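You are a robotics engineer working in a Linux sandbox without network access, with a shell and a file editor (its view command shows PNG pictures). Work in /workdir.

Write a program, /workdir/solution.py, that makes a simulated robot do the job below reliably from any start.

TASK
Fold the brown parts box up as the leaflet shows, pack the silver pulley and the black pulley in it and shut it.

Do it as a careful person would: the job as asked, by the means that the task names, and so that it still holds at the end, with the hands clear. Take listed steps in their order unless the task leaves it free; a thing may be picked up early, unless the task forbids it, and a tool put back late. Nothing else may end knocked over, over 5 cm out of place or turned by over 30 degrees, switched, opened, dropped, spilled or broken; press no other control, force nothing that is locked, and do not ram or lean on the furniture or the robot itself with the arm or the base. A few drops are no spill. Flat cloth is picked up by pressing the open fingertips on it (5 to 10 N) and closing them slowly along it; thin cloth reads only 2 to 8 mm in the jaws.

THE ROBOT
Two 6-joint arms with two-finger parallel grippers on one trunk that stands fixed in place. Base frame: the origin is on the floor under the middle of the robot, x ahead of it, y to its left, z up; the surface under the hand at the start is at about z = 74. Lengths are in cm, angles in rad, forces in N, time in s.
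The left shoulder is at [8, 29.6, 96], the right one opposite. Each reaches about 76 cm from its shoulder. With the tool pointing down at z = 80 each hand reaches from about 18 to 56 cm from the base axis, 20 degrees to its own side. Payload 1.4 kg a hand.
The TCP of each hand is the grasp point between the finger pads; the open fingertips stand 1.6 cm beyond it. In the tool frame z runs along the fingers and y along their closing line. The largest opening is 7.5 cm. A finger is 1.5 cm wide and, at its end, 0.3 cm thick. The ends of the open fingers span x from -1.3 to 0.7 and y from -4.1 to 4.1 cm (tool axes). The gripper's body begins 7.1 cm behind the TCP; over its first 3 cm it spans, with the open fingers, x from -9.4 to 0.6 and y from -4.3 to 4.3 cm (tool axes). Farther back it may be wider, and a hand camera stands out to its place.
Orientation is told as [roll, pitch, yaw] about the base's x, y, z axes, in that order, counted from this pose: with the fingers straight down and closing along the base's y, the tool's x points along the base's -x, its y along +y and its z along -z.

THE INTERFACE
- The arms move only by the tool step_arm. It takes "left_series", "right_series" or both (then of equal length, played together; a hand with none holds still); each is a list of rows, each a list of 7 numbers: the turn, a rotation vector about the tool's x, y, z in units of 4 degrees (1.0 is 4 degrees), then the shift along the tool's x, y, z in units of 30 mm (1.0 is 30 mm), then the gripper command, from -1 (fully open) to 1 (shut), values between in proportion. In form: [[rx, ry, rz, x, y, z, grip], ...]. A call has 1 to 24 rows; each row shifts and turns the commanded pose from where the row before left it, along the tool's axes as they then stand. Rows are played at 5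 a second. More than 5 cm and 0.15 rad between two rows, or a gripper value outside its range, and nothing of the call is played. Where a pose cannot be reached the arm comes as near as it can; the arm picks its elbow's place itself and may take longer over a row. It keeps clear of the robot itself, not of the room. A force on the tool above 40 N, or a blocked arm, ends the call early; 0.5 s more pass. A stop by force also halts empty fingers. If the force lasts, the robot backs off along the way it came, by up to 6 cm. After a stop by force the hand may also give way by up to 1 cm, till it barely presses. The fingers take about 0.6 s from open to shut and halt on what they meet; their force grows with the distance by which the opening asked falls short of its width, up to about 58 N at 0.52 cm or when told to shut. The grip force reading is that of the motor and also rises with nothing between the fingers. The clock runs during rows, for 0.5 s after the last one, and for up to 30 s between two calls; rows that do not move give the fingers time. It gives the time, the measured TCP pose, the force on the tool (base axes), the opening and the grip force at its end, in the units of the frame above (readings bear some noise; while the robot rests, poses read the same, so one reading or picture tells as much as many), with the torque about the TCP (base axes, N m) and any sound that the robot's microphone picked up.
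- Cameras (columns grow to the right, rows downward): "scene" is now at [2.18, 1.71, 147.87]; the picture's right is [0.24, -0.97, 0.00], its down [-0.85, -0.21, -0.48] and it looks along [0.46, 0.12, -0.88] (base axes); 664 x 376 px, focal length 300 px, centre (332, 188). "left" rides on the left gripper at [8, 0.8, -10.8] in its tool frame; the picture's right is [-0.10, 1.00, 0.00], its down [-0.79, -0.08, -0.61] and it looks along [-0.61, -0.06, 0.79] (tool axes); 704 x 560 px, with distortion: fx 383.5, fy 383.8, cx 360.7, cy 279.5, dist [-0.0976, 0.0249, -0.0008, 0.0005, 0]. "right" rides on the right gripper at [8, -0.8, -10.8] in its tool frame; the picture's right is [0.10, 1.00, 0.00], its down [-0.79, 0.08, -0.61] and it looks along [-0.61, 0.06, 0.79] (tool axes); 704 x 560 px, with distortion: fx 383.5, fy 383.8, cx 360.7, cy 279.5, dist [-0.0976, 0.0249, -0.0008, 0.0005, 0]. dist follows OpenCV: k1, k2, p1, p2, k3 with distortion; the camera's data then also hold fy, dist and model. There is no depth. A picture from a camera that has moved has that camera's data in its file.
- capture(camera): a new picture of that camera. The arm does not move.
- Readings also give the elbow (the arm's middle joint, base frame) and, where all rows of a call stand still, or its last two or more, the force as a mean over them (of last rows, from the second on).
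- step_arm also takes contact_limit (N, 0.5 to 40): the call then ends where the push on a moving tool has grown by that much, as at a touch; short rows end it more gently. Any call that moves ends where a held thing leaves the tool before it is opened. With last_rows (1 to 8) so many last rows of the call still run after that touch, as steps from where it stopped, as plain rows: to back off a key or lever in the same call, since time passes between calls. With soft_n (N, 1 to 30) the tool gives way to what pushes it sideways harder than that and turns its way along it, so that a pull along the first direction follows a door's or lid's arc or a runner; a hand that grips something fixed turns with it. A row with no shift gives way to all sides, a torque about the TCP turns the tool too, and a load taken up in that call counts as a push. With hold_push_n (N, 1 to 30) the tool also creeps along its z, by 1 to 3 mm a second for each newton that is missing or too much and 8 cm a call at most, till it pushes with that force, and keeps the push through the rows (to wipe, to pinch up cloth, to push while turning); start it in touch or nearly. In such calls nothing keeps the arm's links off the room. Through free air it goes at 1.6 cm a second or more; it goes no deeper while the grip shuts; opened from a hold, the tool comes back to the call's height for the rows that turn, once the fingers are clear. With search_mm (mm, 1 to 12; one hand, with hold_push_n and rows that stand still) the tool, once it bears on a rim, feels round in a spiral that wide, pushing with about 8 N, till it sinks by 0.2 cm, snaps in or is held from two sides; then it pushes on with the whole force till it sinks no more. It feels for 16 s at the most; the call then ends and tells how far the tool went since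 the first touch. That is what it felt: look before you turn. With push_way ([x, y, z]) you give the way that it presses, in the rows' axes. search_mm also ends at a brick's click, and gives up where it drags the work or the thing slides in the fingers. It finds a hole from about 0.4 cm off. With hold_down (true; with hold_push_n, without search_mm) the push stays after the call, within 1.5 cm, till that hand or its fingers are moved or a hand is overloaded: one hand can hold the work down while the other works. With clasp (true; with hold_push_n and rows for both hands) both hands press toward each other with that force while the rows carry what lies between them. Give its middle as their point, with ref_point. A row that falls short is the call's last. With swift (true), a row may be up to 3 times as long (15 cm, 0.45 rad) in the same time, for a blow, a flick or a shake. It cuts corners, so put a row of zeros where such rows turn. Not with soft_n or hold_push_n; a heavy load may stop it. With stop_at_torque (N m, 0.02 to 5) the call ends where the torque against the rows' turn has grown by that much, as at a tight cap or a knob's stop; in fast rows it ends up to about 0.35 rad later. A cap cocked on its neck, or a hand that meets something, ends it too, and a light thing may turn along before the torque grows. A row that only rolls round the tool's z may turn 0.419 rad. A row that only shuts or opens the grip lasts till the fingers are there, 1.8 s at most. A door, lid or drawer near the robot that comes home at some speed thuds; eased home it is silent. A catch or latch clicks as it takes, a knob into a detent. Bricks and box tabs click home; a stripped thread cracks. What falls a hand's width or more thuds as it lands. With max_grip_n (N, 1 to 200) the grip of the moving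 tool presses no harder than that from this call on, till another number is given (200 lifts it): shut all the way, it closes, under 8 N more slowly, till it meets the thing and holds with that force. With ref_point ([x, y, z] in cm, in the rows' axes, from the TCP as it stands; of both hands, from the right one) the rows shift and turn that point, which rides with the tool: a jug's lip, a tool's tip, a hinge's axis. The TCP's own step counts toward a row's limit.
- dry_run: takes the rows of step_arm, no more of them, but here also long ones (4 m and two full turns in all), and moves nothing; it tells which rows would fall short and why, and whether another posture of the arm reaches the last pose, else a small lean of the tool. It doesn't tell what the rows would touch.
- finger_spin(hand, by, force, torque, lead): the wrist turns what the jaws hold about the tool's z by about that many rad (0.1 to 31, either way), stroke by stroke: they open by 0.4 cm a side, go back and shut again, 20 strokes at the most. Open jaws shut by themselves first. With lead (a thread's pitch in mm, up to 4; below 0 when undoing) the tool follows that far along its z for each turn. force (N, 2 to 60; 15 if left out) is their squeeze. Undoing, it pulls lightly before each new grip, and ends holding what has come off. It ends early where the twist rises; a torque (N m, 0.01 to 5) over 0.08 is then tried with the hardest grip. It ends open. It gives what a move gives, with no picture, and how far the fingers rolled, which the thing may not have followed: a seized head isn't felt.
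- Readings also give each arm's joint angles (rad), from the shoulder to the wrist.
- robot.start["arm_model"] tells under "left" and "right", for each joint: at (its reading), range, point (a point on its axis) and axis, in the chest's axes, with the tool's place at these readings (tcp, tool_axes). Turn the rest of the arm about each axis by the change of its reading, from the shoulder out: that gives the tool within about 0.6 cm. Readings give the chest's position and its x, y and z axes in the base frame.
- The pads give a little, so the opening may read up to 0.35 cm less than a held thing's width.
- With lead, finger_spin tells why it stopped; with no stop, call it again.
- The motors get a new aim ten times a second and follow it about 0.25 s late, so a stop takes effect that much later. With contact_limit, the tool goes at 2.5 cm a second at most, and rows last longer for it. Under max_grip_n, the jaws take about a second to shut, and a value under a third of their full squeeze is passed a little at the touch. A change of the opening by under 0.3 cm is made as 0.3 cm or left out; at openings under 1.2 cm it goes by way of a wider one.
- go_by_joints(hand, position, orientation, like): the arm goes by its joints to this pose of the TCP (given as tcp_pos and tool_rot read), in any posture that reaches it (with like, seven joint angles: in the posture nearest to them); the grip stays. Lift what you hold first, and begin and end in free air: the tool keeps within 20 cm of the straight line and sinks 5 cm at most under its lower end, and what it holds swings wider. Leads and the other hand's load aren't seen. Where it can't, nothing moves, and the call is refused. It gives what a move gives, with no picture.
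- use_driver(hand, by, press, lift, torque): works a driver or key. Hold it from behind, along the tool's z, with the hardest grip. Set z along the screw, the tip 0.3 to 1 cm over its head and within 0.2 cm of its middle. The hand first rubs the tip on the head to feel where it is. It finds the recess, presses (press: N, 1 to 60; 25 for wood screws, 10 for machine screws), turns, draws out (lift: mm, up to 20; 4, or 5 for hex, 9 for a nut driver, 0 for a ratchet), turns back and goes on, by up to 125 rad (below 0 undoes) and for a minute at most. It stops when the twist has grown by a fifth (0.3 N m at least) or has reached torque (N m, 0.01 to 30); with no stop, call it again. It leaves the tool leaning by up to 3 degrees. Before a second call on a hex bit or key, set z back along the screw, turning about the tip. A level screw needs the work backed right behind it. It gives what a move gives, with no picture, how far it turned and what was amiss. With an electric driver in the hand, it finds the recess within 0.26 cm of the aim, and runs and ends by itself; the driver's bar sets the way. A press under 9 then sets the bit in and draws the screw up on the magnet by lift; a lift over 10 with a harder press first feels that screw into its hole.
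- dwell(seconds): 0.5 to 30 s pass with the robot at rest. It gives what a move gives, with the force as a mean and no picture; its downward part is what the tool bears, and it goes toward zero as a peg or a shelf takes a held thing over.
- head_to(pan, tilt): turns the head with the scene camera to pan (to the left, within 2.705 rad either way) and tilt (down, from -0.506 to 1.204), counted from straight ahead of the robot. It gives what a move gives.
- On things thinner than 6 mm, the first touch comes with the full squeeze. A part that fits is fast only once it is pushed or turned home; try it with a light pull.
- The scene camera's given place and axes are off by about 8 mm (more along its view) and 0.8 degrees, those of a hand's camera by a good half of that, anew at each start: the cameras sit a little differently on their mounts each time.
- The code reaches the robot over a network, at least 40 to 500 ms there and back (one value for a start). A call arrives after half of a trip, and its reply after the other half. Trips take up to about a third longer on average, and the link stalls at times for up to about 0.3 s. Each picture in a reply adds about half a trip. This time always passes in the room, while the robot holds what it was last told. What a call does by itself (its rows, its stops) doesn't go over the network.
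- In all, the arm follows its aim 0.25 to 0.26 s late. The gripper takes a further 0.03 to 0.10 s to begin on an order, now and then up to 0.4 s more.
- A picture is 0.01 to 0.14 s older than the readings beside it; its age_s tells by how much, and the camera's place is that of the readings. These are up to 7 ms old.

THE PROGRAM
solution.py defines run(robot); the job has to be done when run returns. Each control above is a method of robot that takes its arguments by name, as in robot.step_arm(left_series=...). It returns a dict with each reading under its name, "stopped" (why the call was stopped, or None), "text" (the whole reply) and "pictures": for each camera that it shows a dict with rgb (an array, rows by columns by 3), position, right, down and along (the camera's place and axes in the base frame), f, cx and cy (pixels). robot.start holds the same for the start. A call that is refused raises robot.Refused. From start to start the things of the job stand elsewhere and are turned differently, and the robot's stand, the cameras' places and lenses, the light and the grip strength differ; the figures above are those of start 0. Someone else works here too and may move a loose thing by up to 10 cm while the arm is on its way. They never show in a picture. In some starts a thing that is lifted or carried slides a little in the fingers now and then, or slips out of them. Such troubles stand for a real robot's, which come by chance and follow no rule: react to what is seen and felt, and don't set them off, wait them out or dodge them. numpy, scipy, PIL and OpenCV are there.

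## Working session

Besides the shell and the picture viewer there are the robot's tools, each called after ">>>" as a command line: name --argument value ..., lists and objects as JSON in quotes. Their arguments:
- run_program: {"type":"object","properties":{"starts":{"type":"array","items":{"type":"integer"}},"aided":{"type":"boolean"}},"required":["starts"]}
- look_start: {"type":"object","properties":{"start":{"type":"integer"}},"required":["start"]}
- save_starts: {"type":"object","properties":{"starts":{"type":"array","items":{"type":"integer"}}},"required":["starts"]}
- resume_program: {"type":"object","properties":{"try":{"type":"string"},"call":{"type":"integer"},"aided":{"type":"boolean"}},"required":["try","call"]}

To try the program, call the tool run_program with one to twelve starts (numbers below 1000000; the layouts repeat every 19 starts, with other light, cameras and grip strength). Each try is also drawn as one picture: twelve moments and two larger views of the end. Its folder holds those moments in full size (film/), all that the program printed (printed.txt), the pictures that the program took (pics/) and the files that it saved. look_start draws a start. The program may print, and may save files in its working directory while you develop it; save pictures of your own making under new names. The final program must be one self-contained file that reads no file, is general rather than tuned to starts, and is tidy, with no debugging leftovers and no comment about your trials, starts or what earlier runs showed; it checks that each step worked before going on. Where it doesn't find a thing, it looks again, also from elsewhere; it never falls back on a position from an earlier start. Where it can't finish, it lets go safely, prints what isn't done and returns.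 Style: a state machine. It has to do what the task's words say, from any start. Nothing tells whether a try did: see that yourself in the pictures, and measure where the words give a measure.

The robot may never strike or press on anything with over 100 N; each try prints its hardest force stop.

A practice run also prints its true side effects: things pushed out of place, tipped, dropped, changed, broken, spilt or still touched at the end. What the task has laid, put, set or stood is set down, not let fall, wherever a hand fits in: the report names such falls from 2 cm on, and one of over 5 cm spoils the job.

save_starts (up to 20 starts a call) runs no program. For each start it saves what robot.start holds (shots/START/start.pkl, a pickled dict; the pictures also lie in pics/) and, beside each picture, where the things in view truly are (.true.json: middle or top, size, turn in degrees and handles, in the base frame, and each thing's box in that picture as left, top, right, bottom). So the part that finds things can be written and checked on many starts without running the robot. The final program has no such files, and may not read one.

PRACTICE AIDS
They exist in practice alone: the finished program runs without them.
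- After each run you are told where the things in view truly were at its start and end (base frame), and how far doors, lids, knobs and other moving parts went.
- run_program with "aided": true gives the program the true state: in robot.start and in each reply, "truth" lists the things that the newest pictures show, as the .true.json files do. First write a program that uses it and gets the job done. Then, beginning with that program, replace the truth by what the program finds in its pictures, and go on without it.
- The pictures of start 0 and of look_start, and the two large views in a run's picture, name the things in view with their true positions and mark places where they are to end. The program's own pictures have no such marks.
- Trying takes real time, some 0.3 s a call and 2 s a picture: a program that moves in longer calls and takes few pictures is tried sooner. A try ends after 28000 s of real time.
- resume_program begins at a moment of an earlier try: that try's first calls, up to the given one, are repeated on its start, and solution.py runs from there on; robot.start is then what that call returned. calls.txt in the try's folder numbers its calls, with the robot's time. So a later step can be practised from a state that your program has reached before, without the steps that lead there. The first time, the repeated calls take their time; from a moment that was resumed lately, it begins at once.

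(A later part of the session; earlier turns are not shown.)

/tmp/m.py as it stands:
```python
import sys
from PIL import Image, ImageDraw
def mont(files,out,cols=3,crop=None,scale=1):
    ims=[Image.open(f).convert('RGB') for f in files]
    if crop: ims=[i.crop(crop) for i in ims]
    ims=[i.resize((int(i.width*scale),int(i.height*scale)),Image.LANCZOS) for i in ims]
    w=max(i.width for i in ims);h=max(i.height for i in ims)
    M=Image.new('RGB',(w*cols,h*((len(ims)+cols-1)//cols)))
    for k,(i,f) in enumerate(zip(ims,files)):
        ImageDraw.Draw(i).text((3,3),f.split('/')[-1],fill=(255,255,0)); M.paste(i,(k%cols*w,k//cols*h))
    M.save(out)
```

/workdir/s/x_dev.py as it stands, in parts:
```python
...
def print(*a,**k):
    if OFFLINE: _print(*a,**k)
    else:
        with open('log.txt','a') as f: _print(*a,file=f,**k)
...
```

View /tmp/o.png

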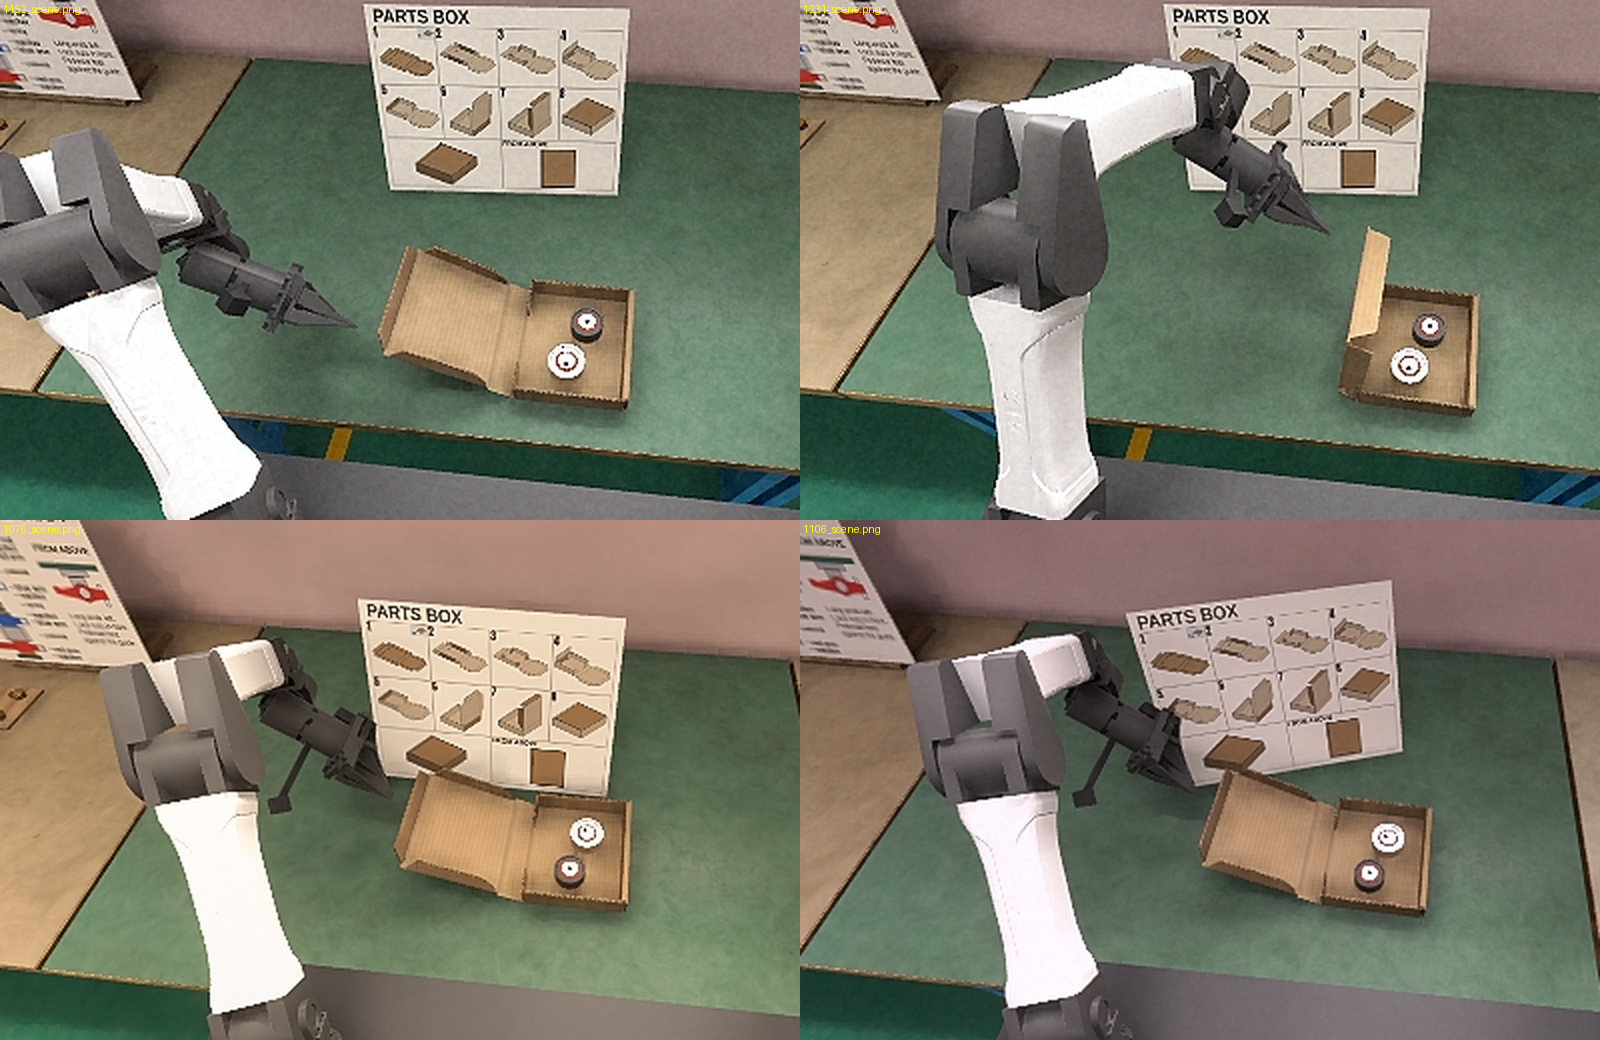

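```bash
cd /workdir; cat runs/210_start41/printed.txt | sed -n '1,200p' | tr '\n' ';' | sed 's/ degrees//g; s/  */ /g'; echo; for r in 208_start23 209_start47 209_start37 209_start54; do echo == $r; awk '/> bend the hem/{f=1} /> close the front/{f=0} f' runs/$r/log.txt | grep -v "^[0-9]* catch" | sed 's/LS=.*FW/FW/; s/LS=.*WT/WT/; s/LS=.* B(/B(/' | cut -c1-130 | head -32; done
```

```text
0 s: survey;7 s: learn the hands;133 s: clear the pulleys away;208 s: centre the blank; box slid to 40.2, 10.0, turned by -14; box slid to 39.9, 8.5, turned by -6; box slid to 39.8, 8.4, turned by -4;423 s: raise the sides; right side at 22; right side at 47; right side at 75; right side at 94; left side at 9; left side at 36; left side at 68; left side at 80; left side at 80; left side at 81;921 s: fold the ears; right front ear at 92, right side at 85; right back ear at 94, right side at 90; left back ear at 85, left side at 78; box slid to 42.1, 7.4, turned by 2; box slid to 43.1, 7.9, turned by 5; left front ear at 96, left side at 82;1246 s: bend the hem; box slid to 40.9, 8.2, turned by 3; wall top at -0; wall top at -0; wall top at -0; box slid to 40.6, 8.3, turned by 3; wall top at -0; wall top at -0; wall top at -0; wall top at -0; setback: the move was cut short (stopped in row 3 (left hand): the arm was blocked (hand on something outside); the commanded pose is now the measured one);1726 s: bend the hem; wall top at 5; wall top at 15; wall top at 26; wall top at 44; wall top at 75; wall top at 96;2042 s: close the front; front wall at 19; front wall at 39; setback: the hem does not go over the ears;2184 s: close the front; setback: the hem does not go over the ears;2247 s: close the front; setback: the tabs have not clicked home;2350 s: close the front; setback: the move was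 cut short (stopped in row 12 (right hand): the arm was blocked (hand on something outside); the commanded pose is now the measured one);2441 s: close the front; setback: the tabs have not clicked home;2540 s: close the front; box slid to 39.5, 10.1, turned by -5; box slid to 39.7, 8.6, turned by -2; setback: the hem does not go over the ears;not done: close the front, fold the flap and wings, raise the back wall, pack the pulleys, shut the lid;
== 208_start23
== 209_start47
MARK 522 > bend the hem t=1364 B(42.7,7.0,74.2,-2.0,0)
522 relocate the wall top 0.08 (array([40.,  8.]), 0.0) 0.14 
522 drag 1 False 0.22 {'left': array([0. , 0. , 0.3])} 
MARK 532 dragged t=1395 B(40.1,7.6,74.2,-2.0,0)
532 worth the wall top 0.15 
532 pinch wall top left [  0.   -12.07   0.3 ] -12.0 
544 pry 1 1.4 16.0 25.6 B(40.2,7.3,74.2,-2.0,0) 
545 pry 2 1.36 24.1 25.2 B(40.2,7.3,74.2,-2.0,0) 
546 pry 4.5 1.35 23.3 25.7 WT=2 IW=2 B(40.2,7.3,74.2,-2.0,0) 
547 pry 8 1.18 18.0 25.6 WT=4 IW=4 B(40.2,7.3,74.2,-2.0,0) 
548 pry 11 1.14 16.8 26.0 WT=7 IW=6 B(40.2,7.3,74.2,-2.0,0) 
550 pry 14 1.13 15.1 25.1 WT=9 IW=8 B(40.2,7.3,74.2,-2.0,0) 
551 pry 17.5 1.07 13.4 25.3 WT=11 IW=11 B(40.2,7.3,74.2,-2.0,0) 
552 pry 21 1.04 11.5 26.6 WT=14 IW=13 B(40.2,7.3,74.2,-2.0,0) 
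553 pry 24 0.99 10.5 25.6 WT=18 IW=14 B(40.2,7.3,74.2,-2.0,0) 
554 pry 27 0.94 10.1 25.9 WT=21 IW=14 B(40.2,7.3,74.2,-2.0,0) 
555 pry 30 0.89 8.7 25.9 WT=25 IW=14 B(40.2,7.3,74.2,-2.0,0) 
556 pry 33 0.82 9.6 27.7 WT=30 IW=14 B(40.2,7.3,74.2,-2.0,0) 
557 held wall top 0.9 -6.0 33 WT=30 IW=14 B(40.2,7.3,74.2,-2.0,0)
  see 561 left [-0.21  1.13 -0.36] 210/0.44 210/0.69 WT=12
MARK 561 wall top t=1455 WT=13 B(40.1,7.4,74.2,-2.0,0)
561 worth the wall top 0.16 
561 pinch wall top left [ -2.2  -12.07   0.3 ] -3.0 
570 holding 20.33 2.6 0.86 
572 held wall top 4.45 5.7 WT=47 IW=11 B(40.2,7.9,74.2,-2.0,0)
   LAG 573 left 0.055 [ 5. -5. -1.] [0. 0. 0.]
  see 575 left [0.37 0.72 0.32] 358/-0.11 327/0.40 WT=61 BAD WT 61 true 23
MARK 575 wall top t=1505 WT=23 B(40.1,7.9,74.2,-2.0,0)
575 worth the wall top 0.18 
575 pinch wall top left [ -2.2  -12.07   0.3 ] -3.0 
   LAG 576 left 0.049 [ 1. -2. -0.] [0. 0. 0.]
  see 578 left [ 0.1  -0.24  0.15] 382/-0.25 260/0.34 BAD WT 64 true 23
== 209_start37
MARK 595 > bend the hem t=1656 B(44.9,7.1,74.2,1.0,0)
595 relocate the wall top 0.05 (array([41.5,  8. ]), 0.0) 0.14 
595 drag 1 False 0.22 {'left': array([0. , 0. , 0.3])} 
MARK 605 dragged t=1688 B(42.6,7.7,74.2,0.0,0)
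605 worth the wall top 0.15 
605 pinch wall top left [ -1.1  -12.07   0.3 ] -12.0 
618 pry 1 1.18 21.6 24.7 B(42.6,7.5,74.2,0.0,0) 
619 pry 2 0.9 20.4 23.7 B(42.6,7.5,74.2,0.0,0) 
620 pry 4.5 0.9 19.3 24.5 WT=2 B(42.6,7.5,74.2,0.0,0) 
621 pry 8 0.87 21.2 24.4 WT=4 IW=4 B(42.6,7.5,74.2,0.0,0) 
622 pry 11 0.84 19.9 25.9 WT=6 IW=6 B(42.6,7.5,74.2,0.0,0) 
624 pry 14 0.84 9.8 24.0 WT=8 IW=8 B(42.6,7.5,74.2,0.0,0) 
625 pry 17.5 0.77 10.9 24.3 WT=11 IW=10 B(42.6,7.5,74.2,0.0,0) 
626 pry 21 0.73 9.2 25.5 WT=13 IW=12 B(42.6,7.5,74.2,0.0,0) 
627 held wall top 0.9 -5.2 21 WT=13 IW=12 B(42.6,7.5,74.2,0.0,0)
  see 631 left [-0.55  0.45 -0.07] 184/0.50 233/0.66 WT=-0
MARK 631 wall top t=1750 B(42.6,7.5,74.2,0.0,0)
631 worth the wall top 0.13 
631 pinch wall top left [ -1.1  -12.07   0.3 ] -12.0 
644 pry 1 1.14 21.6 24.2 B(42.6,7.5,74.2,0.0,0) 
645 pry 2 0.84 18.2 23.9 B(42.6,7.5,74.2,0.0,0) 
646 pry 4.5 0.84 18.2 24.8 WT=2 B(42.6,7.5,74.2,0.0,0) 
647 pry 8 0.8 17.3 24.2 WT=4 IW=4 B(42.6,7.5,74.2,0.0,0) 
648 pry 11 0.8 16.0 24.3 WT=6 IW=6 B(42.6,7.5,74.2,0.0,0) 
650 pry 14 0.77 15.1 24.4 WT=8 IW=8 B(42.6,7.5,74.2,0.0,0) 
651 pry 17.5 0.73 13.2 24.0 WT=10 IW=10 B(42.6,7.5,74.2,0.0,0) 
652 pry 21 0.7 11.4 24.7 WT=13 IW=12 B(42.6,7.5,74.2,0.0,0) 
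653 held wall top 0.9 -5.2 21 WT=13 IW=12 B(42.6,7.5,74.2,0.0,0)
  see 657 left [-0.64  0.43  0.02] 195/0.48 222/0.71 WT=-0
MARK 657 wall top t=1808 B(42.6,7.6,74.2,0.0,0)
657 worth the wall top 0.11 
657 pinch wall top left [ -1.1  -12.07   0.3 ] -12.0 
== 209_start54
MARK 696 > bend the hem t=1773 B(37.9,1.6,74.2,14.0,0)
696 worth the wall top 0.22 
696 pinch wall top right [  0.   -12.07   0.3 ] -3.0 
   LAG 698 right 0.050 [-3. -2.  0.] [0. 0. 0.]
709 pry 1 1.52 17.6 27.2 B(38.0,1.2,74.2,14.0,0) 
710 pry 2 1.52 16.9 26.6 B(38.0,1.2,74.2,14.0,0) 
711 pry 4.5 1.52 16.5 26.8 B(38.0,1.2,74.2,14.0,0) 
712 pry 8 1.49 15.8 26.1 WT=4 IW=3 B(38.0,1.2,74.2,14.0,0) 
713 pry 11 1.46 19.9 25.3 WT=6 IW=6 B(38.0,1.2,74.2,14.0,0) 
715 pry 14 1.43 14.0 25.8 WT=8 IW=8 B(38.0,1.2,74.2,14.0,0) 
716 pry 17.5 1.37 11.0 25.8 WT=11 IW=10 B(38.0,1.2,74.2,14.0,0) 
717 pry 21 1.34 9.0 26.7 WT=14 IW=13 B(38.0,1.2,74.2,14.0,0) 
718 pry 24 1.28 12.9 26.3 WT=16 IW=15 B(38.0,1.2,74.2,14.0,0) 
719 pry 27 1.23 10.2 26.8 WT=20 IW=15 B(38.0,1.2,74.2,14.0,0) 
   LAG 720 right 0.047 [ 1. -5. 26.] [ -1.   4. -29.]
720 pry 30 1.11 11.8 25.9 WT=24 IW=15 B(38.0,1.2,74.2,14.0,0) 
721 pry 33 0.94 9.0 25.8 WT=27 IW=16 B(38.0,1.2,74.2,14.0,0) 
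722 held wall top 0.9 -6.0 33 WT=27 IW=16 B(38.0,1.2,74.2,14.0,0)
  see 726 right [-0.43  0.85 -0.18] 224/0.34 482/0.65 WT=14
MARK 726 wall top t=1836 WT=11 IW=3 B(37.9,1.3,74.2,14.0,0)
726 worth the wall top 0.22 
726 pinch wall top right [  0.   -12.07   0.3 ] -3.0 
   LAG 730 right 0.047 [-2. -1.  2.] [0. 0. 0.]
735 holding 21.99 2.61 0.99 
   LAG 736 right 0.052 [ 0.  2. 23.] [  1.  -4. -25.]
737 held wall top 4.32 4.8 WT=47 IW=14 B(37.8,1.8,74.2,14.0,0)
  see 740 right [-0.15  0.87 -0.33] 226/0.46 493/0.64 WT=25
MARK 740 wall top t=1885 WT=23 IW=4 B(37.8,1.8,74.2,14.0,0)
740 worth the wall top 0.22 
740 pinch wall top right [  0.   -12.07   0.3 ] -3.0 
748 holding 34.05 2.9 1.81 
750 held wall top 4.35 0.0 WT=73 IW=15 B(37.8,1.8,74.2,14.0,0)
```

```bash
cd /workdir && awk '/> bend the hem/{f=1} /> close the front/{f=0} f' runs/209_start37/log.txt | sed 's/LS=.*FW/FW/; s/LS=.*WT/WT/; s/LS=.* B(/B(/; s/ B(.*//' | cut -c1-110 | grep -v "pry \(4.5\|8\|14\|17.5\) " | tr '\n' ';'; echo; diff <(sed -n '/def bite/,/def lift/p' runs/209_start37/solution.py) <(sed -n '/def bite/,/def lift/p' s/h_fold.py); for r in runs/20[3-9]_*; do [ -f $r/log.txt ] && grep -B1 "held wall top [0-9.]* -\?[0-9.]* [0-9]* " $r/log.txt | grep -v "^--" | sed 's/LS=.*WT/WT/; s/ B(.*//' | paste - - | sed "s#^#$r #"; done
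```

```text
MARK 595 > bend the hem t=1656;595 relocate the wall top 0.05 (array([41.5,  8. ]), 0.0) 0.14 ;595 drag 1 False 0.22 {'left': array([0. , 0. , 0.3])} ;MARK 605 dragged t=1688;605 worth the wall top 0.15 ;605 pinch wall top left [ -1.1  -12.07   0.3 ] -12.0 ;616 catch -6.0 6.36 5.92 2.5 ;617 catch -5.2 6.36 5.88 8.5 ;618 pry 1 1.18 21.6 24.7;619 pry 2 0.9 20.4 23.7;622 pry 11 0.84 19.9 25.9 WT=6 IW=6;626 pry 21 0.73 9.2 25.5 WT=13 IW=12;627 held wall top 0.9 -5.2 21 WT=13 IW=12;  see 631 left [-0.55  0.45 -0.07] 184/0.50 233/0.66 WT=-0;MARK 631 wall top t=1750;631 worth the wall top 0.13 ;631 pinch wall top left [ -1.1  -12.07   0.3 ] -12.0 ;642 catch -6.0 6.36 5.88 2.3 ;643 catch -5.2 6.36 5.88 7.2 ;644 pry 1 1.14 21.6 24.2;645 pry 2 0.84 18.2 23.9;648 pry 11 0.8 16.0 24.3 WT=6 IW=6;652 pry 21 0.7 11.4 24.7 WT=13 IW=12;653 held wall top 0.9 -5.2 21 WT=13 IW=12;  see 657 left [-0.64  0.43  0.02] 195/0.48 222/0.71 WT=-0;MARK 657 wall top t=1808;657 worth the wall top 0.11 ;657 pinch wall top left [ -1.1  -12.07   0.3 ] -12.0 ;668 catch -6.0 6.36 5.98 3.5 ;669 catch -5.2 6.36 5.88 9.1 ;670 pry 1 1.11 16.1 24.8;671 pry 2 0.84 19.8 24.5;674 pry 11 0.8 17.7 23.5 WT=6 IW=5;678 pry 21 0.7 8.8 24.9 WT=13 IW=12;679 held wall top 0.9 -5.2 21 WT=13 IW=12;  see 683 left [-0.61  0.35 -0.04] 188/0.48 209/0.72 WT=-0;MARK 683 wall top t=1866;683 relocate the wall top 0.09 None 0.13 ;683 worth the wall top 0.09 ;683 pinch wall top left [ -1.1  -12.07   0.3 ] -12.0 ;694 catch -6.0 6.39 5.95 4.4 ;695 catch -5.2 6.39 5.85 9.5 ;696 pry 1 1.01 13.5 23.5;697 pry 2 0.8 19.7 24.6;700 pry 11 0.73 17.5 23.4 WT=6 IW=6;704 pry 21 0.67 12.9 24.9 WT=12 IW=12;705 held wall top 0.9 -5.2 21 WT=12 IW=12;  see 709 left [-0.44  0.26 -0.13] 196/0.50 221/0.72 WT=-0;MARK 709 wall top t=1923;709 relocate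 the wall top 0.07 (array([41.,  8.]), -8.0) 0.21 ;709 drag 1 True 0.22 {'right': array([ 0. , -3. ,  0.3]), 'left': array([ 0. , 20. ,  0.3])} ;MARK 725 dragged t=1969;725 worth the wall top 0.15 ;725 pinch wall top left [ -2.2  -12.07   0.3 ] -3.0 ;736 catch -6.0 6.53 6.19 9.0 ;   LAG 737 left 0.052 [-0. -8. 25.] [  0.   8. -29.];737 pry 1 1.38 15.9 24.9;738 pry 2 1.28 27.1 25.7;741 pry 11 1.11 17.9 24.4 WT=6 IW=6;745 pry 21 1.01 10.1 26.0 WT=14 IW=13;746 pry 24 0.94 8.6 26.4 WT=16 IW=14;747 pry 27 0.9 8.9 25.7 WT=20 IW=14;748 pry 30 0.87 8.8 26.5 WT=23 IW=14;749 pry 33 0.8 10.6 26.7 WT=28 IW=14;750 held wall top 0.9 -6.0 33 WT=28 IW=14;  see 754 left [-1.78  1.31 -0.82] 179/0.42 201/0.86 WT=11;MARK 754 wall top t=2033 WT=11;754 worth the wall top 0.22 ;754 pinch wall top left [ -2.2  -12.07   0.3 ] -3.0 ;762 holding 19.48 2.58 0.81 ;764 held wall top 4.39 6.1 WT=47 IW=10;  see 767 left [-0.62  0.22  0.03] 235/0.48 215/0.87 WT=22;MARK 767 wall top t=2086 WT=22;767 worth the wall top 0.18 ;767 pinch wall top left [ -2.2  -12.07   0.3 ] -3.0 ;776 holding 30.81 2.64 1.61 ;778 held wall top 4.28 5.5 WT=64 IW=11;  see 781 left [-0.69  0.27 -0.19] 298/0.29 298/0.70 WT=35;MARK 781 wall top t=2139 WT=35;781 worth the wall top 0.17 ;781 pinch wall top left [ -2.2  -12.07   0.3 ] -3.0 ;788 holding 43.88 1.89 2.48 ;790 held wall top 3.4 0.0 WT=101 IW=9;   LAG 791 left 0.053 [-5.  5.  0.] [0. 0. 0.];  see 793 left [-0.82  0.48 -0.15] 291/0.31 286/0.71 WT=59;MARK 793 wall top t=2184 WT=59;793 worth the wall top 0.15 ;793 pinch wall top left [  0.   -12.07   0.3 ] -12.0 ;805 held wall top 2.96 0.1 FW=6 WT=131 IW=8;  see 809 left [-0.68  0.44 -0.07] 311/0.28 341/0.48 WT=78;MARK 809 wall top t=2232 WT=78;
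runs/204_start23 538 pry 27 1.04 9.9 28.9 WT=19 IW=15	539 held wall top 0.9 -5.2 27 WT=19 IW=15
runs/205_start23 539 pry 33 0.96 10.4 28.4 WT=27 IW=14	540 held wall top 0.9 -6.0 33 WT=27 IW=14
runs/206_start23 540 pry 33 0.92 9.8 29.4 WT=28 IW=15	541 held wall top 0.9 -5.2 33 WT=28 IW=15
runs/207_start23 539 pry 33 0.8 8.6 28.5 WT=26 IW=14	540 held wall top 0.9 -6.0 33 WT=26 IW=14
runs/208_start23 539 pry 33 0.88 8.7 27.5 WT=27 IW=14	540 held wall top 0.9 -6.0 33 WT=27 IW=14
runs/209_start37 626 pry 21 0.73 9.2 25.5 WT=13 IW=12	627 held wall top 0.9 -5.2 21 WT=13 IW=12
runs/209_start37 652 pry 21 0.7 11.4 24.7 WT=13 IW=12	653 held wall top 0.9 -5.2 21 WT=13 IW=12
runs/209_start37 678 pry 21 0.7 8.8 24.9 WT=13 IW=12	679 held wall top 0.9 -5.2 21 WT=13 IW=12
runs/209_start37 704 pry 21 0.67 12.9 24.9 WT=12 IW=12	705 held wall top 0.9 -5.2 21 WT=12 IW=12
runs/209_start37 749 pry 33 0.8 10.6 26.7 WT=28 IW=14	750 held wall top 0.9 -6.0 33 WT=28 IW=14
runs/209_start47 556 pry 33 0.82 9.6 27.7 WT=30 IW=14	557 held wall top 0.9 -6.0 33 WT=30 IW=14
runs/209_start54 721 pry 33 0.94 9.0 25.8 WT=27 IW=16	722 held wall top 0.9 -6.0 33 WT=27 IW=16
```

```bash
cd /workdir && for r in 19 39; do cat runs/210_start$r/printed.txt | sed -n '/raise the sides/,/fold the flap/p' | tr '\n' ';' | sed 's/ degrees//g; s/  */ /g'; echo; done; python3 - <<'E'
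import glob,json,os
for r,t0,t1 in (('210_start41',2040,2700),('210_start19',1400,2100)):
    caps=[(int(l.split()[0]),float(l.split()[1])) for l in open(f'/workdir/runs/{r}/calls.txt') if 'capture' in l]
    P=sorted([os.path.basename(f)[:-4] for f in glob.glob(f'/workdir/runs/{r}/pics/*.png')],key=lambda n:int(n.split('_')[0]))
    P=P[len(P)-len(caps):]
    print(r,[(p,int(t)) for p,(k,t) in zip(P,caps) if t0<t<t1])
E
```

```text
389 s: raise the sides; right side at 19; right side at 43; right side at 76; right side at 89; left side at 16; left side at 39; left side at 73; left side at 87;799 s: fold the ears; right front ear at 98, right side at 77; right back ear at 88, right side at 87; box slid to 39.2, 8.1, turned by 2; left back ear at 92, left side at 83; box slid to 40.6, 2.6, turned by 12; left front ear at 98, left side at 86;1132 s: bend the hem; wall top at 9; wall top at 10; wall top at 20; wall top at 33; wall top at 59; wall top at 76; wall top at 88;1473 s: close the front; front wall at 16; front wall at 36; setback: the hem does not go over the ears;1613 s: close the front; setback: the hem does not go over the ears;1680 s: close the front; setback: the hem does not go over the ears;1746 s: close the front; setback: the move was cut short (stopped in row 4 (right hand): the force on the tool passed its limit at 41 N (the readings are from after the stop); the commanded pose is now the measured one);1812 s: close the front;1896 s: fold the flap and wings;
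457 s: raise the sides; box slid to 36.2, 8.1, turned by 7; right side at 19; right side at 41; right side at 75; right side at 93; left side at 14; left side at 33; left side at 57; left side at 75; left side at 84; left side at 84;961 s: fold the ears; box slid to 36.0, 8.4, turned by -2; box slid to 35.6, 8.0, turned by -4; right front ear at 91, right side at 87; box slid to 35.6, 8.3, turned by 2; box slid to 35.6, 8.1, turned by 3; right back ear at 92, right side at 90; box slid to 37.6, 7.7, turned by 1; left back ear at 92, left side at 78; box slid to 38.4, 2.6, turned by 13; box slid to 38.5, 2.4, turned by 13; left front ear at 96, left side at 84;1466 s: bend the hem; wall top at 10; wall top at 21; wall top at 32; wall top at 59; wall top at 79;1714 s: close the front; front wall at 8; front wall at 21;1881 s: fold the flap and wings;
210_start41 [('871_left', 2041), ('872_scene', 2042), ('874_left', 2046), ('875_scene', 2046), ('896_left', 2093), ('897_scene', 2094), ('899_left', 2097), ('900_scene', 2097), ('909_left', 2142), ('910_scene', 2142), ('915_right', 2158), ('916_scene', 2158), ('936_scene', 2199), ('938_left', 2205), ('939_scene', 2205), ('944_right', 2222), ('945_scene', 2223), ('965_scene', 2262), ('967_left', 2268), ('968_scene', 2268), ('973_right', 2286), ('974_scene', 2286), ('1009_scene', 2357), ('1011_left', 2363), ('1012_scene', 2363), ('1018_right', 2382), ('1019_scene', 2382), ('1053_scene', 2450), ('1056_left', 2457), ('1057_scene', 2457), ('1063_right', 2476), ('1064_scene', 2476), ('1099_scene', 2548), ('1101_left', 2553), ('1102_scene', 2554), ('1111_scene', 2591), ('1126_scene', 2627), ('1131_right', 2641), ('1132_scene', 2641)]
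210_start19 [('611_right', 1425), ('612_scene', 1426), ('614_right', 1429), ('615_scene', 1429), ('627_right', 1472), ('628_scene', 1473), ('630_right', 1476), ('631_scene', 1476), ('652_right', 1521), ('653_scene', 1521), ('655_right', 1524), ('656_scene', 1524), ('664_right', 1568), ('665_scene', 1568), ('672_right', 1589), ('673_scene', 1589), ('693_scene', 1628), ('695_right', 1633), ('696_scene', 1633), ('702_right', 1654), ('703_scene', 1655), ('724_scene', 1694), ('726_right', 1699), ('727_scene', 1699), ('733_right', 1721), ('734_scene', 1721), ('755_scene', 1760), ('757_right', 1765), ('758_scene', 1765), ('764_right', 1787), ('765_scene', 1787), ('789_scene', 1828), ('791_right', 1833), ('792_scene', 1833), ('798_right', 1855), ('799_scene', 1855), ('823_right', 1896), ('824_scene', 1896), ('827_left', 1904), ('828_scene', 1905), ('851_left', 1954), ('852_scene', 1954), ('854_left', 1957), ('855_scene', 1957), ('864_left', 2001), ('865_scene', 2001), ('867_left', 2004), ('868_scene', 2004), ('879_left', 2040), ('880_scene', 2040), ('882_left', 2046), ('883_scene', 2046)]
```

```bash
cd /workdir && grep -H "MARK [0-9]* front wall\|MARK [0-9]* upright\|MARK [0-9]* clamped\|clamp " runs/20[3-9]_*/log.txt | sed 's/runs.//; s/.log.txt//' | cut -c1-170; python3 -c "
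import sys,glob; sys.path.insert(0,'/tmp')
from m import *
mont(['runs/210_start41/pics/%s.png'%k for k in ('915_right','938_left','944_right')]+['runs/210_start19/pics/%s.png'%k for k in ('672_right','695_right','798_right')],'/tmp/o.png',3,None,0.85)"
```

```text
203_start23:856 clamp right 0 [-0.87  0.   -0.5 ] [ 0.  15.   0.3] [-1.  0.  0.] 
203_start23:MARK 873 upright t=2486 LS=86 LFE=88 RFE=92 LBE=84 RBE=87 WT=46 IW=-2 B(38.1,4.3,74.2,8.0,0)
203_start23:MARK 881 clamped t=2504 LS=86 RS=89 LFE=88 RFE=92 LBE=84 RBE=87 WT=54 B(38.0,4.1,74.2,8.0,0)
203_start36:705 clamp right 0 [-0.87  0.   -0.5 ] [ 0.  15.   0.3] [-1.  0.  0.] 
203_start36:MARK 722 upright t=1960 LS=84 LFE=87 RFE=89 LBE=89 RBE=74 WT=72 B(41.0,11.5,74.2,4.0,0)
203_start36:MARK 730 clamped t=1978 LS=84 RS=88 LFE=87 RFE=89 LBE=89 RBE=74 WT=56 B(41.0,11.5,74.2,4.0,0)
203_start36:762 clamp right 0 [-0.87  0.   -0.5 ] [ 0.  15.   0.3] [-1.  0.  0.] 
203_start36:MARK 779 upright t=2109 LS=84 LFE=87 RFE=89 LBE=89 RBE=74 WT=68 B(40.9,12.6,74.2,3.0,0)
203_start36:MARK 787 clamped t=2127 LS=84 RS=88 LFE=87 RFE=89 LBE=89 RBE=74 WT=56 B(40.9,12.4,74.2,3.0,0)
203_start36:819 clamp right 0 [-0.87  0.   -0.5 ] [ 0.  15.   0.3] [-1.  0.  0.] 
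203_start36:MARK 837 upright t=2260 LS=84 LFE=87 RFE=90 LBE=89 RBE=74 WT=72 B(40.8,13.2,74.2,3.0,0)
203_start36:MARK 845 clamped t=2278 LS=84 RS=88 LFE=87 RFE=90 LBE=89 RBE=74 WT=58 B(40.8,13.2,74.2,3.0,0)
203_start36:896 clamp right 0 [-0.87  0.   -0.5 ] [ 0.  15.   0.3] [-1.  0.  0.] 
203_start36:MARK 914 upright t=2476 LS=84 LFE=87 RFE=90 LBE=89 RBE=74 WT=74 B(40.7,14.2,74.2,3.0,0)
203_start36:MARK 922 clamped t=2493 LS=84 RS=88 LFE=87 RFE=90 LBE=89 RBE=74 WT=59 B(40.7,14.2,74.2,3.0,0)
204_start23:MARK 619 front wall t=1727 LS=86 RS=89 LFE=88 RFE=92 LBE=84 RBE=87 FW=9 WT=70 B(39.2,2.0,74.2,12.0,0)
204_start23:MARK 635 front wall t=1775 LS=86 RS=89 LFE=87 RFE=92 RBE=87 FW=24 WT=70 B(39.0,2.7,74.2,12.0,0)
204_start23:635 clamp right 0 [-0.87  0.   -0.5 ] [ 0.  15.   0.3] [-1.  0.  0.] 
204_start23:MARK 653 upright t=1814 LS=86 LFE=88 RFE=92 RBE=87 FW=28 WT=110 IW=7 BW=3 B(39.1,2.7,74.6,12.0,3)
204_start23:664 clamp right 0 [-0.87  0.   -0.5 ] [ 0.  15.   0.3] [-1.  0.  0.] 
204_start23:MARK 683 upright t=1886 LS=80 RS=80 LFE=95 RFE=96 RBE=87 FW=32 WT=111 IW=7 BW=3 B(39.3,2.7,74.5,11.0,3)
205_start23:MARK 642 front wall t=1790 LS=86 RS=89 LFE=88 RFE=92 LBE=84 RBE=87 FW=13 WT=86 B(39.7,0.8,74.2,12.0,0)
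205_start23:MARK 655 front wall t=1842 LS=86 RS=89 LFE=88 RFE=92 LBE=84 RBE=87 FW=36 WT=86 B(39.7,0.8,74.2,12.0,0)
205_start23:655 clamp right 0 [-0.87  0.   -0.5 ] [ 0.  15.   0.3] [-1.  0.  0.] 
205_start23:MARK 672 upright t=1883 LS=88 LFE=88 RFE=92 FW=77 WT=92 IW=2 BW=4 B(39.7,0.8,74.7,12.0,4)
206_start23:MARK 621 front wall t=1720 LS=86 RS=89 LFE=88 RFE=92 LBE=84 RBE=87 FW=8 WT=72 B(39.5,1.2,74.2,12.0,0)
206_start23:MARK 646 front wall t=1776 LS=86 RS=89 LFE=88 RFE=92 LBE=84 RBE=87 FW=17 WT=72 B(39.4,1.2,74.2,12.0,0)
206_start23:MARK 658 front wall t=1826 LS=86 RS=89 LFE=88 RFE=92 LBE=84 RBE=87 FW=39 WT=72 B(39.4,1.1,74.2,12.0,0)
206_start23:658 clamp right 0 [-0.87  0.   -0.5 ] [ 0.  15.   0.3] [-1.  0.  0.] 
206_start23:MARK 675 upright t=1867 LS=90 LFE=89 RFE=92 FW=42 WT=110 IW=7 BW=3 B(39.4,1.2,74.6,12.0,3)
206_start23:688 clamp right 0 [-0.87  0.   -0.5 ] [ 0.  15.   0.3] [-1.  0.  0.] 
206_start23:MARK 705 upright t=1940 LS=85 LFE=101 RFE=100 FW=42 WT=110 IW=7 BW=3 B(39.3,1.3,74.6,12.0,3)
207_start23:MARK 637 front wall t=1774 LS=86 RS=89 LFE=88 RFE=92 LBE=84 RBE=87 FW=13 WT=86 B(39.6,0.8,74.2,12.0,0)
207_start23:MARK 650 front wall t=1825 LS=86 RS=89 LFE=88 RFE=92 LBE=84 RBE=87 FW=36 WT=86 B(39.5,0.9,74.2,12.0,0)
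207_start23:650 clamp right 0 [-0.87  0.   -0.5 ] [ 0.  15.   0.3] [-1.  0.  0.] 
207_start23:MARK 668 upright t=1868 LS=87 LFE=92 RFE=92 FW=83 WT=86 BW=4 B(39.3,1.1,74.7,11.0,4)
207_start23:692 clamp right 0 [-0.87  0.   -0.5 ] [ 0.  15.   0.3] [-1.  0.  0.] 
207_start23:MARK 710 upright t=1962 LS=87 LFE=94 RFE=92 FW=90 WT=73 IW=32 BW=2 B(39.2,1.2,74.4,11.0,2)
208_start23:MARK 624 front wall t=1735 LS=86 RS=89 LFE=88 RFE=92 LBE=84 RBE=87 FW=8 WT=76 B(39.3,1.1,74.2,12.0,0)
208_start23:MARK 648 front wall t=1788 LS=86 RS=89 LFE=88 RFE=92 LBE=84 RBE=87 FW=11 WT=76 B(39.3,1.0,74.2,12.0,0)
208_start23:MARK 660 front wall t=1839 LS=86 RS=89 LFE=88 RFE=92 LBE=84 RBE=87 FW=33 WT=76 B(39.2,1.2,74.2,12.0,0)
208_start23:660 clamp right 0 [-0.87  0.   -0.5 ] [ 0.  15.   0.3] [-1.  0.  0.] 
208_start23:MARK 679 upright t=1883 LS=87 LFE=91 RFE=92 FW=87 WT=78 IW=2 BW=4 B(38.9,1.3,74.7,11.0,4)
208_start23:MARK 695 clamped t=1915 LS=88 RS=89 LFE=90 RFE=90 FW=89 WT=80 IW=99 B(38.9,1.3,74.2,11.0,0)
209_start37:MARK 834 front wall t=2286 LS=85 RS=88 LFE=87 RFE=89 LBE=85 RBE=74 FW=16 WT=78 B(42.1,8.0,74.2,-4.0,0)
209_start37:MARK 848 front wall t=2339 LS=85 RS=88 LFE=87 RFE=89 LBE=85 RBE=74 FW=40 WT=78 B(42.2,8.1,74.2,-4.0,0)
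209_start37:848 clamp right 0 [-0.87  0.   -0.5 ] [ 0.  11.   0.3] [-1.  0.  0.] 
209_start37:MARK 865 upright t=2377 LS=85 RS=88 LFE=102 RFE=92 LBE=85 RBE=74 FW=91 WT=74 B(42.0,8.4,74.3,-5.0,1)
209_start37:MARK 876 clamped t=2401 LS=88 RS=89 LFE=90 RFE=90 LBE=85 RBE=74 FW=89 WT=82 IW=96 B(42.0,8.4,74.2,-5.0,0)
209_start47:MARK 671 front wall t=1789 LS=86 RS=92 LFE=88 RFE=88 LBE=85 RBE=88 FW=24 WT=74 B(40.2,7.6,74.2,-1.0,0)
209_start47:MARK 683 front wall t=1836 LS=86 RS=92 LFE=88 RFE=90 LBE=85 RBE=88 FW=49 WT=72 B(40.3,7.7,74.2,0.0,0)
209_start47:683 clamp right 0 [-0.87  0.   -0.5 ] [ 0.  15.   0.3] [-1.  0.  0.] 
209_start47:MARK 700 upright t=1871 LS=86 LFE=95 RFE=90 LBE=85 RBE=88 FW=90 WT=66 BW=2 B(40.2,7.8,74.5,-1.0,2)
209_start47:MARK 710 clamped t=1892 LS=89 RS=92 LFE=90 RFE=90 LBE=85 RBE=88 FW=89 WT=83 IW=96 B(40.2,7.9,74.2,-1.0,0)
209_start54:MARK 795 front wall t=2036 LS=79 RS=92 LFE=88 RFE=92 RBE=89 FW=5 WT=76 IW=6 B(37.3,3.5,74.2,14.0,0)
209_start54:MARK 819 front wall t=2089 LS=79 RS=92 LFE=88 RFE=89 RBE=88 FW=10 WT=76 IW=6 B(36.6,4.8,74.2,15.0,0)
209_start54:MARK 832 front wall t=2140 LS=79 RS=92 LFE=88 RFE=89 RBE=88 FW=31 WT=76 IW=6 B(36.4,5.6,74.2,16.0,0)
209_start54:832 clamp right 0 [-0.87  0.   -0.5 ] [ 0.  15.   0.3] [-0.87 -0.5   0.  ] 
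209_start54:MARK 851 upright t=2176 LS=80 RS=92 LFE=98 RFE=92 RBE=88 FW=81 WT=73 IW=6 B(35.1,8.0,74.4,12.0,2)
209_start54:870 clamp right 0 [-0.98  0.   -0.17] [ 0.  15.   0.3] [-0.87 -0.5   0.  ] 
209_start54:MARK 887 upright t=2248 LS=84 RS=92 LFE=97 LBE=86 RBE=88 FW=90 WT=61 IW=44 BW=5 B(35.3,8.1,74.8,13.0,5)
209_start54:MARK 897 clamped t=2267 LS=88 RS=92 LFE=90 LBE=86 RBE=88 FW=89 WT=81 IW=98 B(35.2,8.1,74.2,13.0,0)
```

View /tmp/o.png

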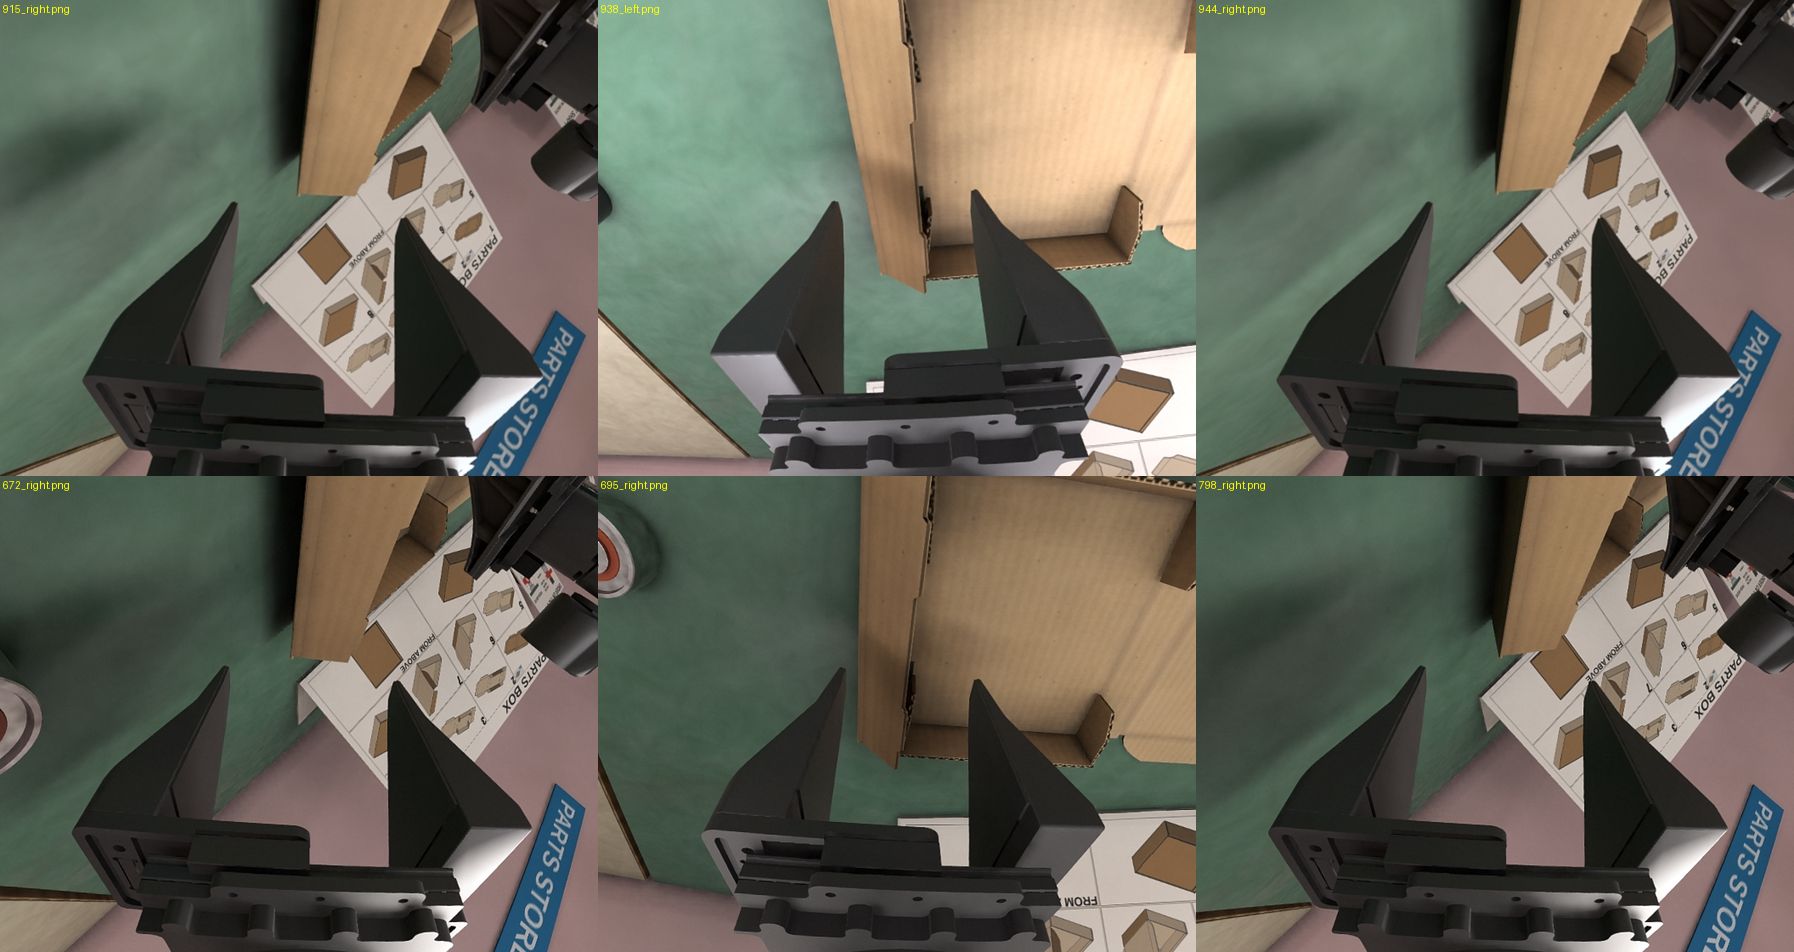

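```bash
cd /workdir && grep -H "held left side [0-9.]* [0-9.]* L\|held right side [0-9.]* [0-9.]* [LR]\|pinch left side\|pinch right side\|MARK [0-9]* left side\|MARK [0-9]* right side" runs/20[89]_*/log.txt | sed 's/runs.//; s/.log.txt//; s/ t=[0-9]*//; s/  */ /g' | awk -F: '{if($1!=p){printf "\n%s: ",$1;p=$1}; printf "%s; ",$2}' | sed 's/,74.[0-9]//g; s/pinch [a-z]* side/P/g; s/held [a-z]* side/H/g; s/MARK [0-9]* [a-z]* side/M/g; s/ 0.3 *\]/]/g'
```

```text
209_start20: 202 P left [9.15 4.] -3.0 ; M RS=17 B(37.2,9.2,4.0,0); 231 P left [9.15 4.] -3.0 ; 242 H 4.07 0.0 RS=49 B(36.1,9.1,4.0,0); M RS=25 B(36.1,9.1,4.0,0); 245 P left [9.15 4.] -3.0 ; 255 H 4.07 0.0 RS=72 B(35.3,8.9,3.0,0); M RS=41 B(35.3,9.0,3.0,0); 258 P left [9.15 4.] -3.0 ; 268 H 2.56 0.0 RS=113 B(35.0,8.9,3.0,0); M RS=66 B(34.2,8.9,3.0,0); 272 P left [9.15 4.] -3.0 ; 285 H 4.24 2.8 RS=148 RFE=-28 RBE=-28 B(33.9,8.9,3.0,0); M RS=88 RFE=-13 RBE=-13 B(34.0,9.0,4.0,0); 303 P left [-9.15 -2.] -3.0 ; 324 P left [-9.15 -2.] -3.0 ; 343 P left [-9.15 -2.] -3.0 ; 362 P left [-9.15 -2.] -3.0 ; 
209_start37: 187 P left [9.15 4.] -12.0 ; M RS=9 B(43.2,7.5,4.0,0); 231 P left [9.15 4.] -12.0 ; M RS=19 B(43.0,7.4,5.0,0); 256 P left [9.15 4.] -12.0 ; 266 H 4.01 0.1 RS=67 B(42.3,7.4,4.0,0); M RS=38 B(42.2,7.4,4.0,0); 269 P left [9.15 4.] -12.0 ; 280 H 3.33 4.0 RS=118 B(42.4,7.4,4.0,0); M RS=69 B(42.8,7.4,4.0,0); 283 P left [9.15 4.] -12.0 ; 296 H 4.25 3.0 RS=148 RFE=-27 RBE=-28 B(42.5,7.4,4.0,0); M RS=88 RFE=-13 RBE=-13 B(42.6,7.4,4.0,0); 300 P left [-9.15 -2.] -24.0 ; M LS=13 RS=88 RFE=-12 RBE=-13 B(42.6,7.3,3.0,0); 329 P left [-9.15 2.] -24.0 ; 339 H 4.22 5.3 LS=59 RS=88 RFE=-12 RBE=-13 B(42.9,7.4,3.0,0); M LS=31 RS=88 RFE=-12 RBE=-13 B(42.9,7.4,4.0,0); 342 P left [-9.15 4.] -24.0 ; 353 H 4.05 0.0 LS=93 RS=88 RFE=-12 RBE=-13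 B(42.8,7.5,3.0,0); M LS=54 RS=88 RFE=-12 RBE=-13 B(42.8,7.5,3.0,0); 378 P right [-9.15 -4.] -12.0 ; 390 H 3.6 1.6 LS=123 RS=88 RFE=-12 RBE=-13 B(42.0,1.6,-7.0,0); M LS=74 RS=88 RFE=-12 RBE=-13 B(42.0,1.6,-7.0,0); 394 P right [-9.15 -4.] -12.0 ; 406 H 4.05 3.3 LS=142 RS=88 LFE=-13 RFE=-12 LBE=-13 RBE=-13 B(42.0,1.6,-7.0,0); M LS=85 RS=88 RFE=-12 RBE=-13 B(42.0,1.6,-7.0,0); 
209_start47: 156 P left [9.15 4.] -3.0 ; 203 P left [9.15 4.] -3.0 ; 214 H 4.11 0.1 RS=23 B(39.8,7.4,-2.0,0); M RS=23 B(39.9,7.4,-2.0,0); 217 P left [9.15 2.] -12.0 ; 228 H 4.08 0.1 RS=84 B(39.7,7.4,-2.0,0); M RS=49 B(39.7,7.4,-2.0,0); 231 P left [9.15 4.] -3.0 ; 243 H 2.84 0.0 RS=125 B(39.8,7.4,-2.0,0); M RS=74 B(39.6,7.5,-2.0,0); 247 P left [9.15 4.] -12.0 ; 259 H 4.06 2.3 RS=162 RFE=-77 RBE=-77 B(39.7,7.5,-2.0,0); M RS=97 RFE=-43 RBE=-43 B(39.8,7.5,-2.0,0); 279 P left [-9.15 4.] -12.0 ; M LS=19 RS=96 RFE=-43 RBE=-43 B(37.7,7.2,4.0,0); 309 P left [-9.15 2.] -12.0 ; 318 H 4.15 3.6 LS=76 RS=96 RFE=-43 RBE=-43 B(37.9,7.2,4.0,0); M LS=44 RS=96 RFE=-43 RBE=-43 B(37.9,7.2,4.0,0); 321 P left [-9.15 4.] -12.0 ; 331 H 2.72 0.1 LS=128 RS=96 RFE=-43 RBE=-43 B(37.8,7.2,4.0,0); M LS=76 RS=96 RFE=-43 RBE=-43 B(37.9,7.2,4.0,0); 335 P left [-9.15 2.] -12.0 ; 347 H 4.05 3.3 LS=143 RS=96 LFE=-16 RFE=-43 LBE=-17 RBE=-43 B(37.9,7.2,4.0,0); M LS=86 RS=96 LFE=-5 RFE=-43 LBE=-5 RBE=-43 B(37.9,7.2,4.0,0); 351 P left [-9.15 4.] -12.0 ; 362 H 4.05 3.9 LS=143 RS=96 LFE=-15 RFE=-43 LBE=-16 RBE=-43 B(38.1,7.2,4.0,0); M LS=86 RS=96 LFE=-5 RFE=-43 LBE=-5 RBE=-43 B(38.1,7.2,4.0,0); 
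209_start54: 127 P left [9.15 4.] -3.0 ; M RS=4 B(33.7,8.8,1.0,0); 193 P left [9.15 4.] -3.0 ; M RS=15 B(31.5,9.6,0.0,0); 228 P left [9.15 4.] -3.0 ; 237 H 4.12 4.5 RS=55 B(34.4,7.4,1.0,0); M RS=29 B(34.4,7.4,1.0,0); 240 P left [9.15 4.] -3.0 ; 250 H 4.21 0.1 RS=71 B(33.3,7.5,0.0,0); M RS=40 B(33.3,7.5,0.0,0); 253 P left [9.15 4.] -3.0 ; 264 H 3.22 5.0 RS=125 B(33.4,7.6,0.0,0); M RS=74 B(33.8,7.6,0.0,0); 267 P left [9.15 4.] -3.0 ; 279 H 4.23 3.6 RS=161 RFE=-74 RBE=-75 B(33.4,7.7,0.0,0); M RS=96 RFE=-40 RBE=-40 B(33.6,7.7,0.0,0); 292 P right [-9.15 -4.] -12.0 ; 330 P right [-9.15 -4.] -12.0 ; 351 P right [-9.15 -4.] -12.0 ; M LS=15 RS=95 RFE=-40 RBE=-40 B(36.3,5.6,2.0,0); 380 P right [-9.15 -4.] -12.0 ; 390 H 4.23 5.3 LS=70 RS=95 RFE=-39 RBE=-40 B(36.4,5.5,2.0,0); M LS=39 RS=95 RFE=-39 RBE=-40 B(36.4,5.5,2.0,0); 393 P right [-9.15 -4.] -12.0 ; 403 H 3.19 4.2 LS=118 RS=95 RFE=-39 RBE=-40 B(36.2,5.5,2.0,0); M LS=69 RS=95 RFE=-39 RBE=-40 B(36.0,5.4,2.0,0); 415 P right [-9.15 -4.] -12.0 ; 427 H 4.0 1.8 LS=134 RS=95 RFE=-39 RBE=-40 B(37.2,6.4,3.0,0); M LS=79 RS=95 RFE=-39 RBE=-40 B(37.2,6.5,3.0,0); 431 P left [-9.15 -4.] -3.0 ; 444 H 4.12 2.6 LS=135 RS=95 RFE=-39 RBE=-40 B(37.1,6.5,3.0,0); M LS=79 RS=95 RFE=-39 RBE=-40 B(37.2,6.5,3.0,0); 448 P left [-9.15 -4.] -3.0 ; 460 H 3.97 0.7 LS=132 RS=95 RFE=-39 RBE=-40 B(37.2,6.6,3.0,0); M LS=79 RS=95 RFE=-39 RBE=-40 B(37.3,6.6,3.0,0); 464 P left [-9.15 -4.] -3.0 ; 477 H 4.06 2.0 LS=135 RS=95 RFE=-39 RBE=-40 B(37.3,6.7,3.0,0); M LS=79 RS=95 RFE=-39 RBE=-40 B(37.6,6.7,4.0,0); 
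```

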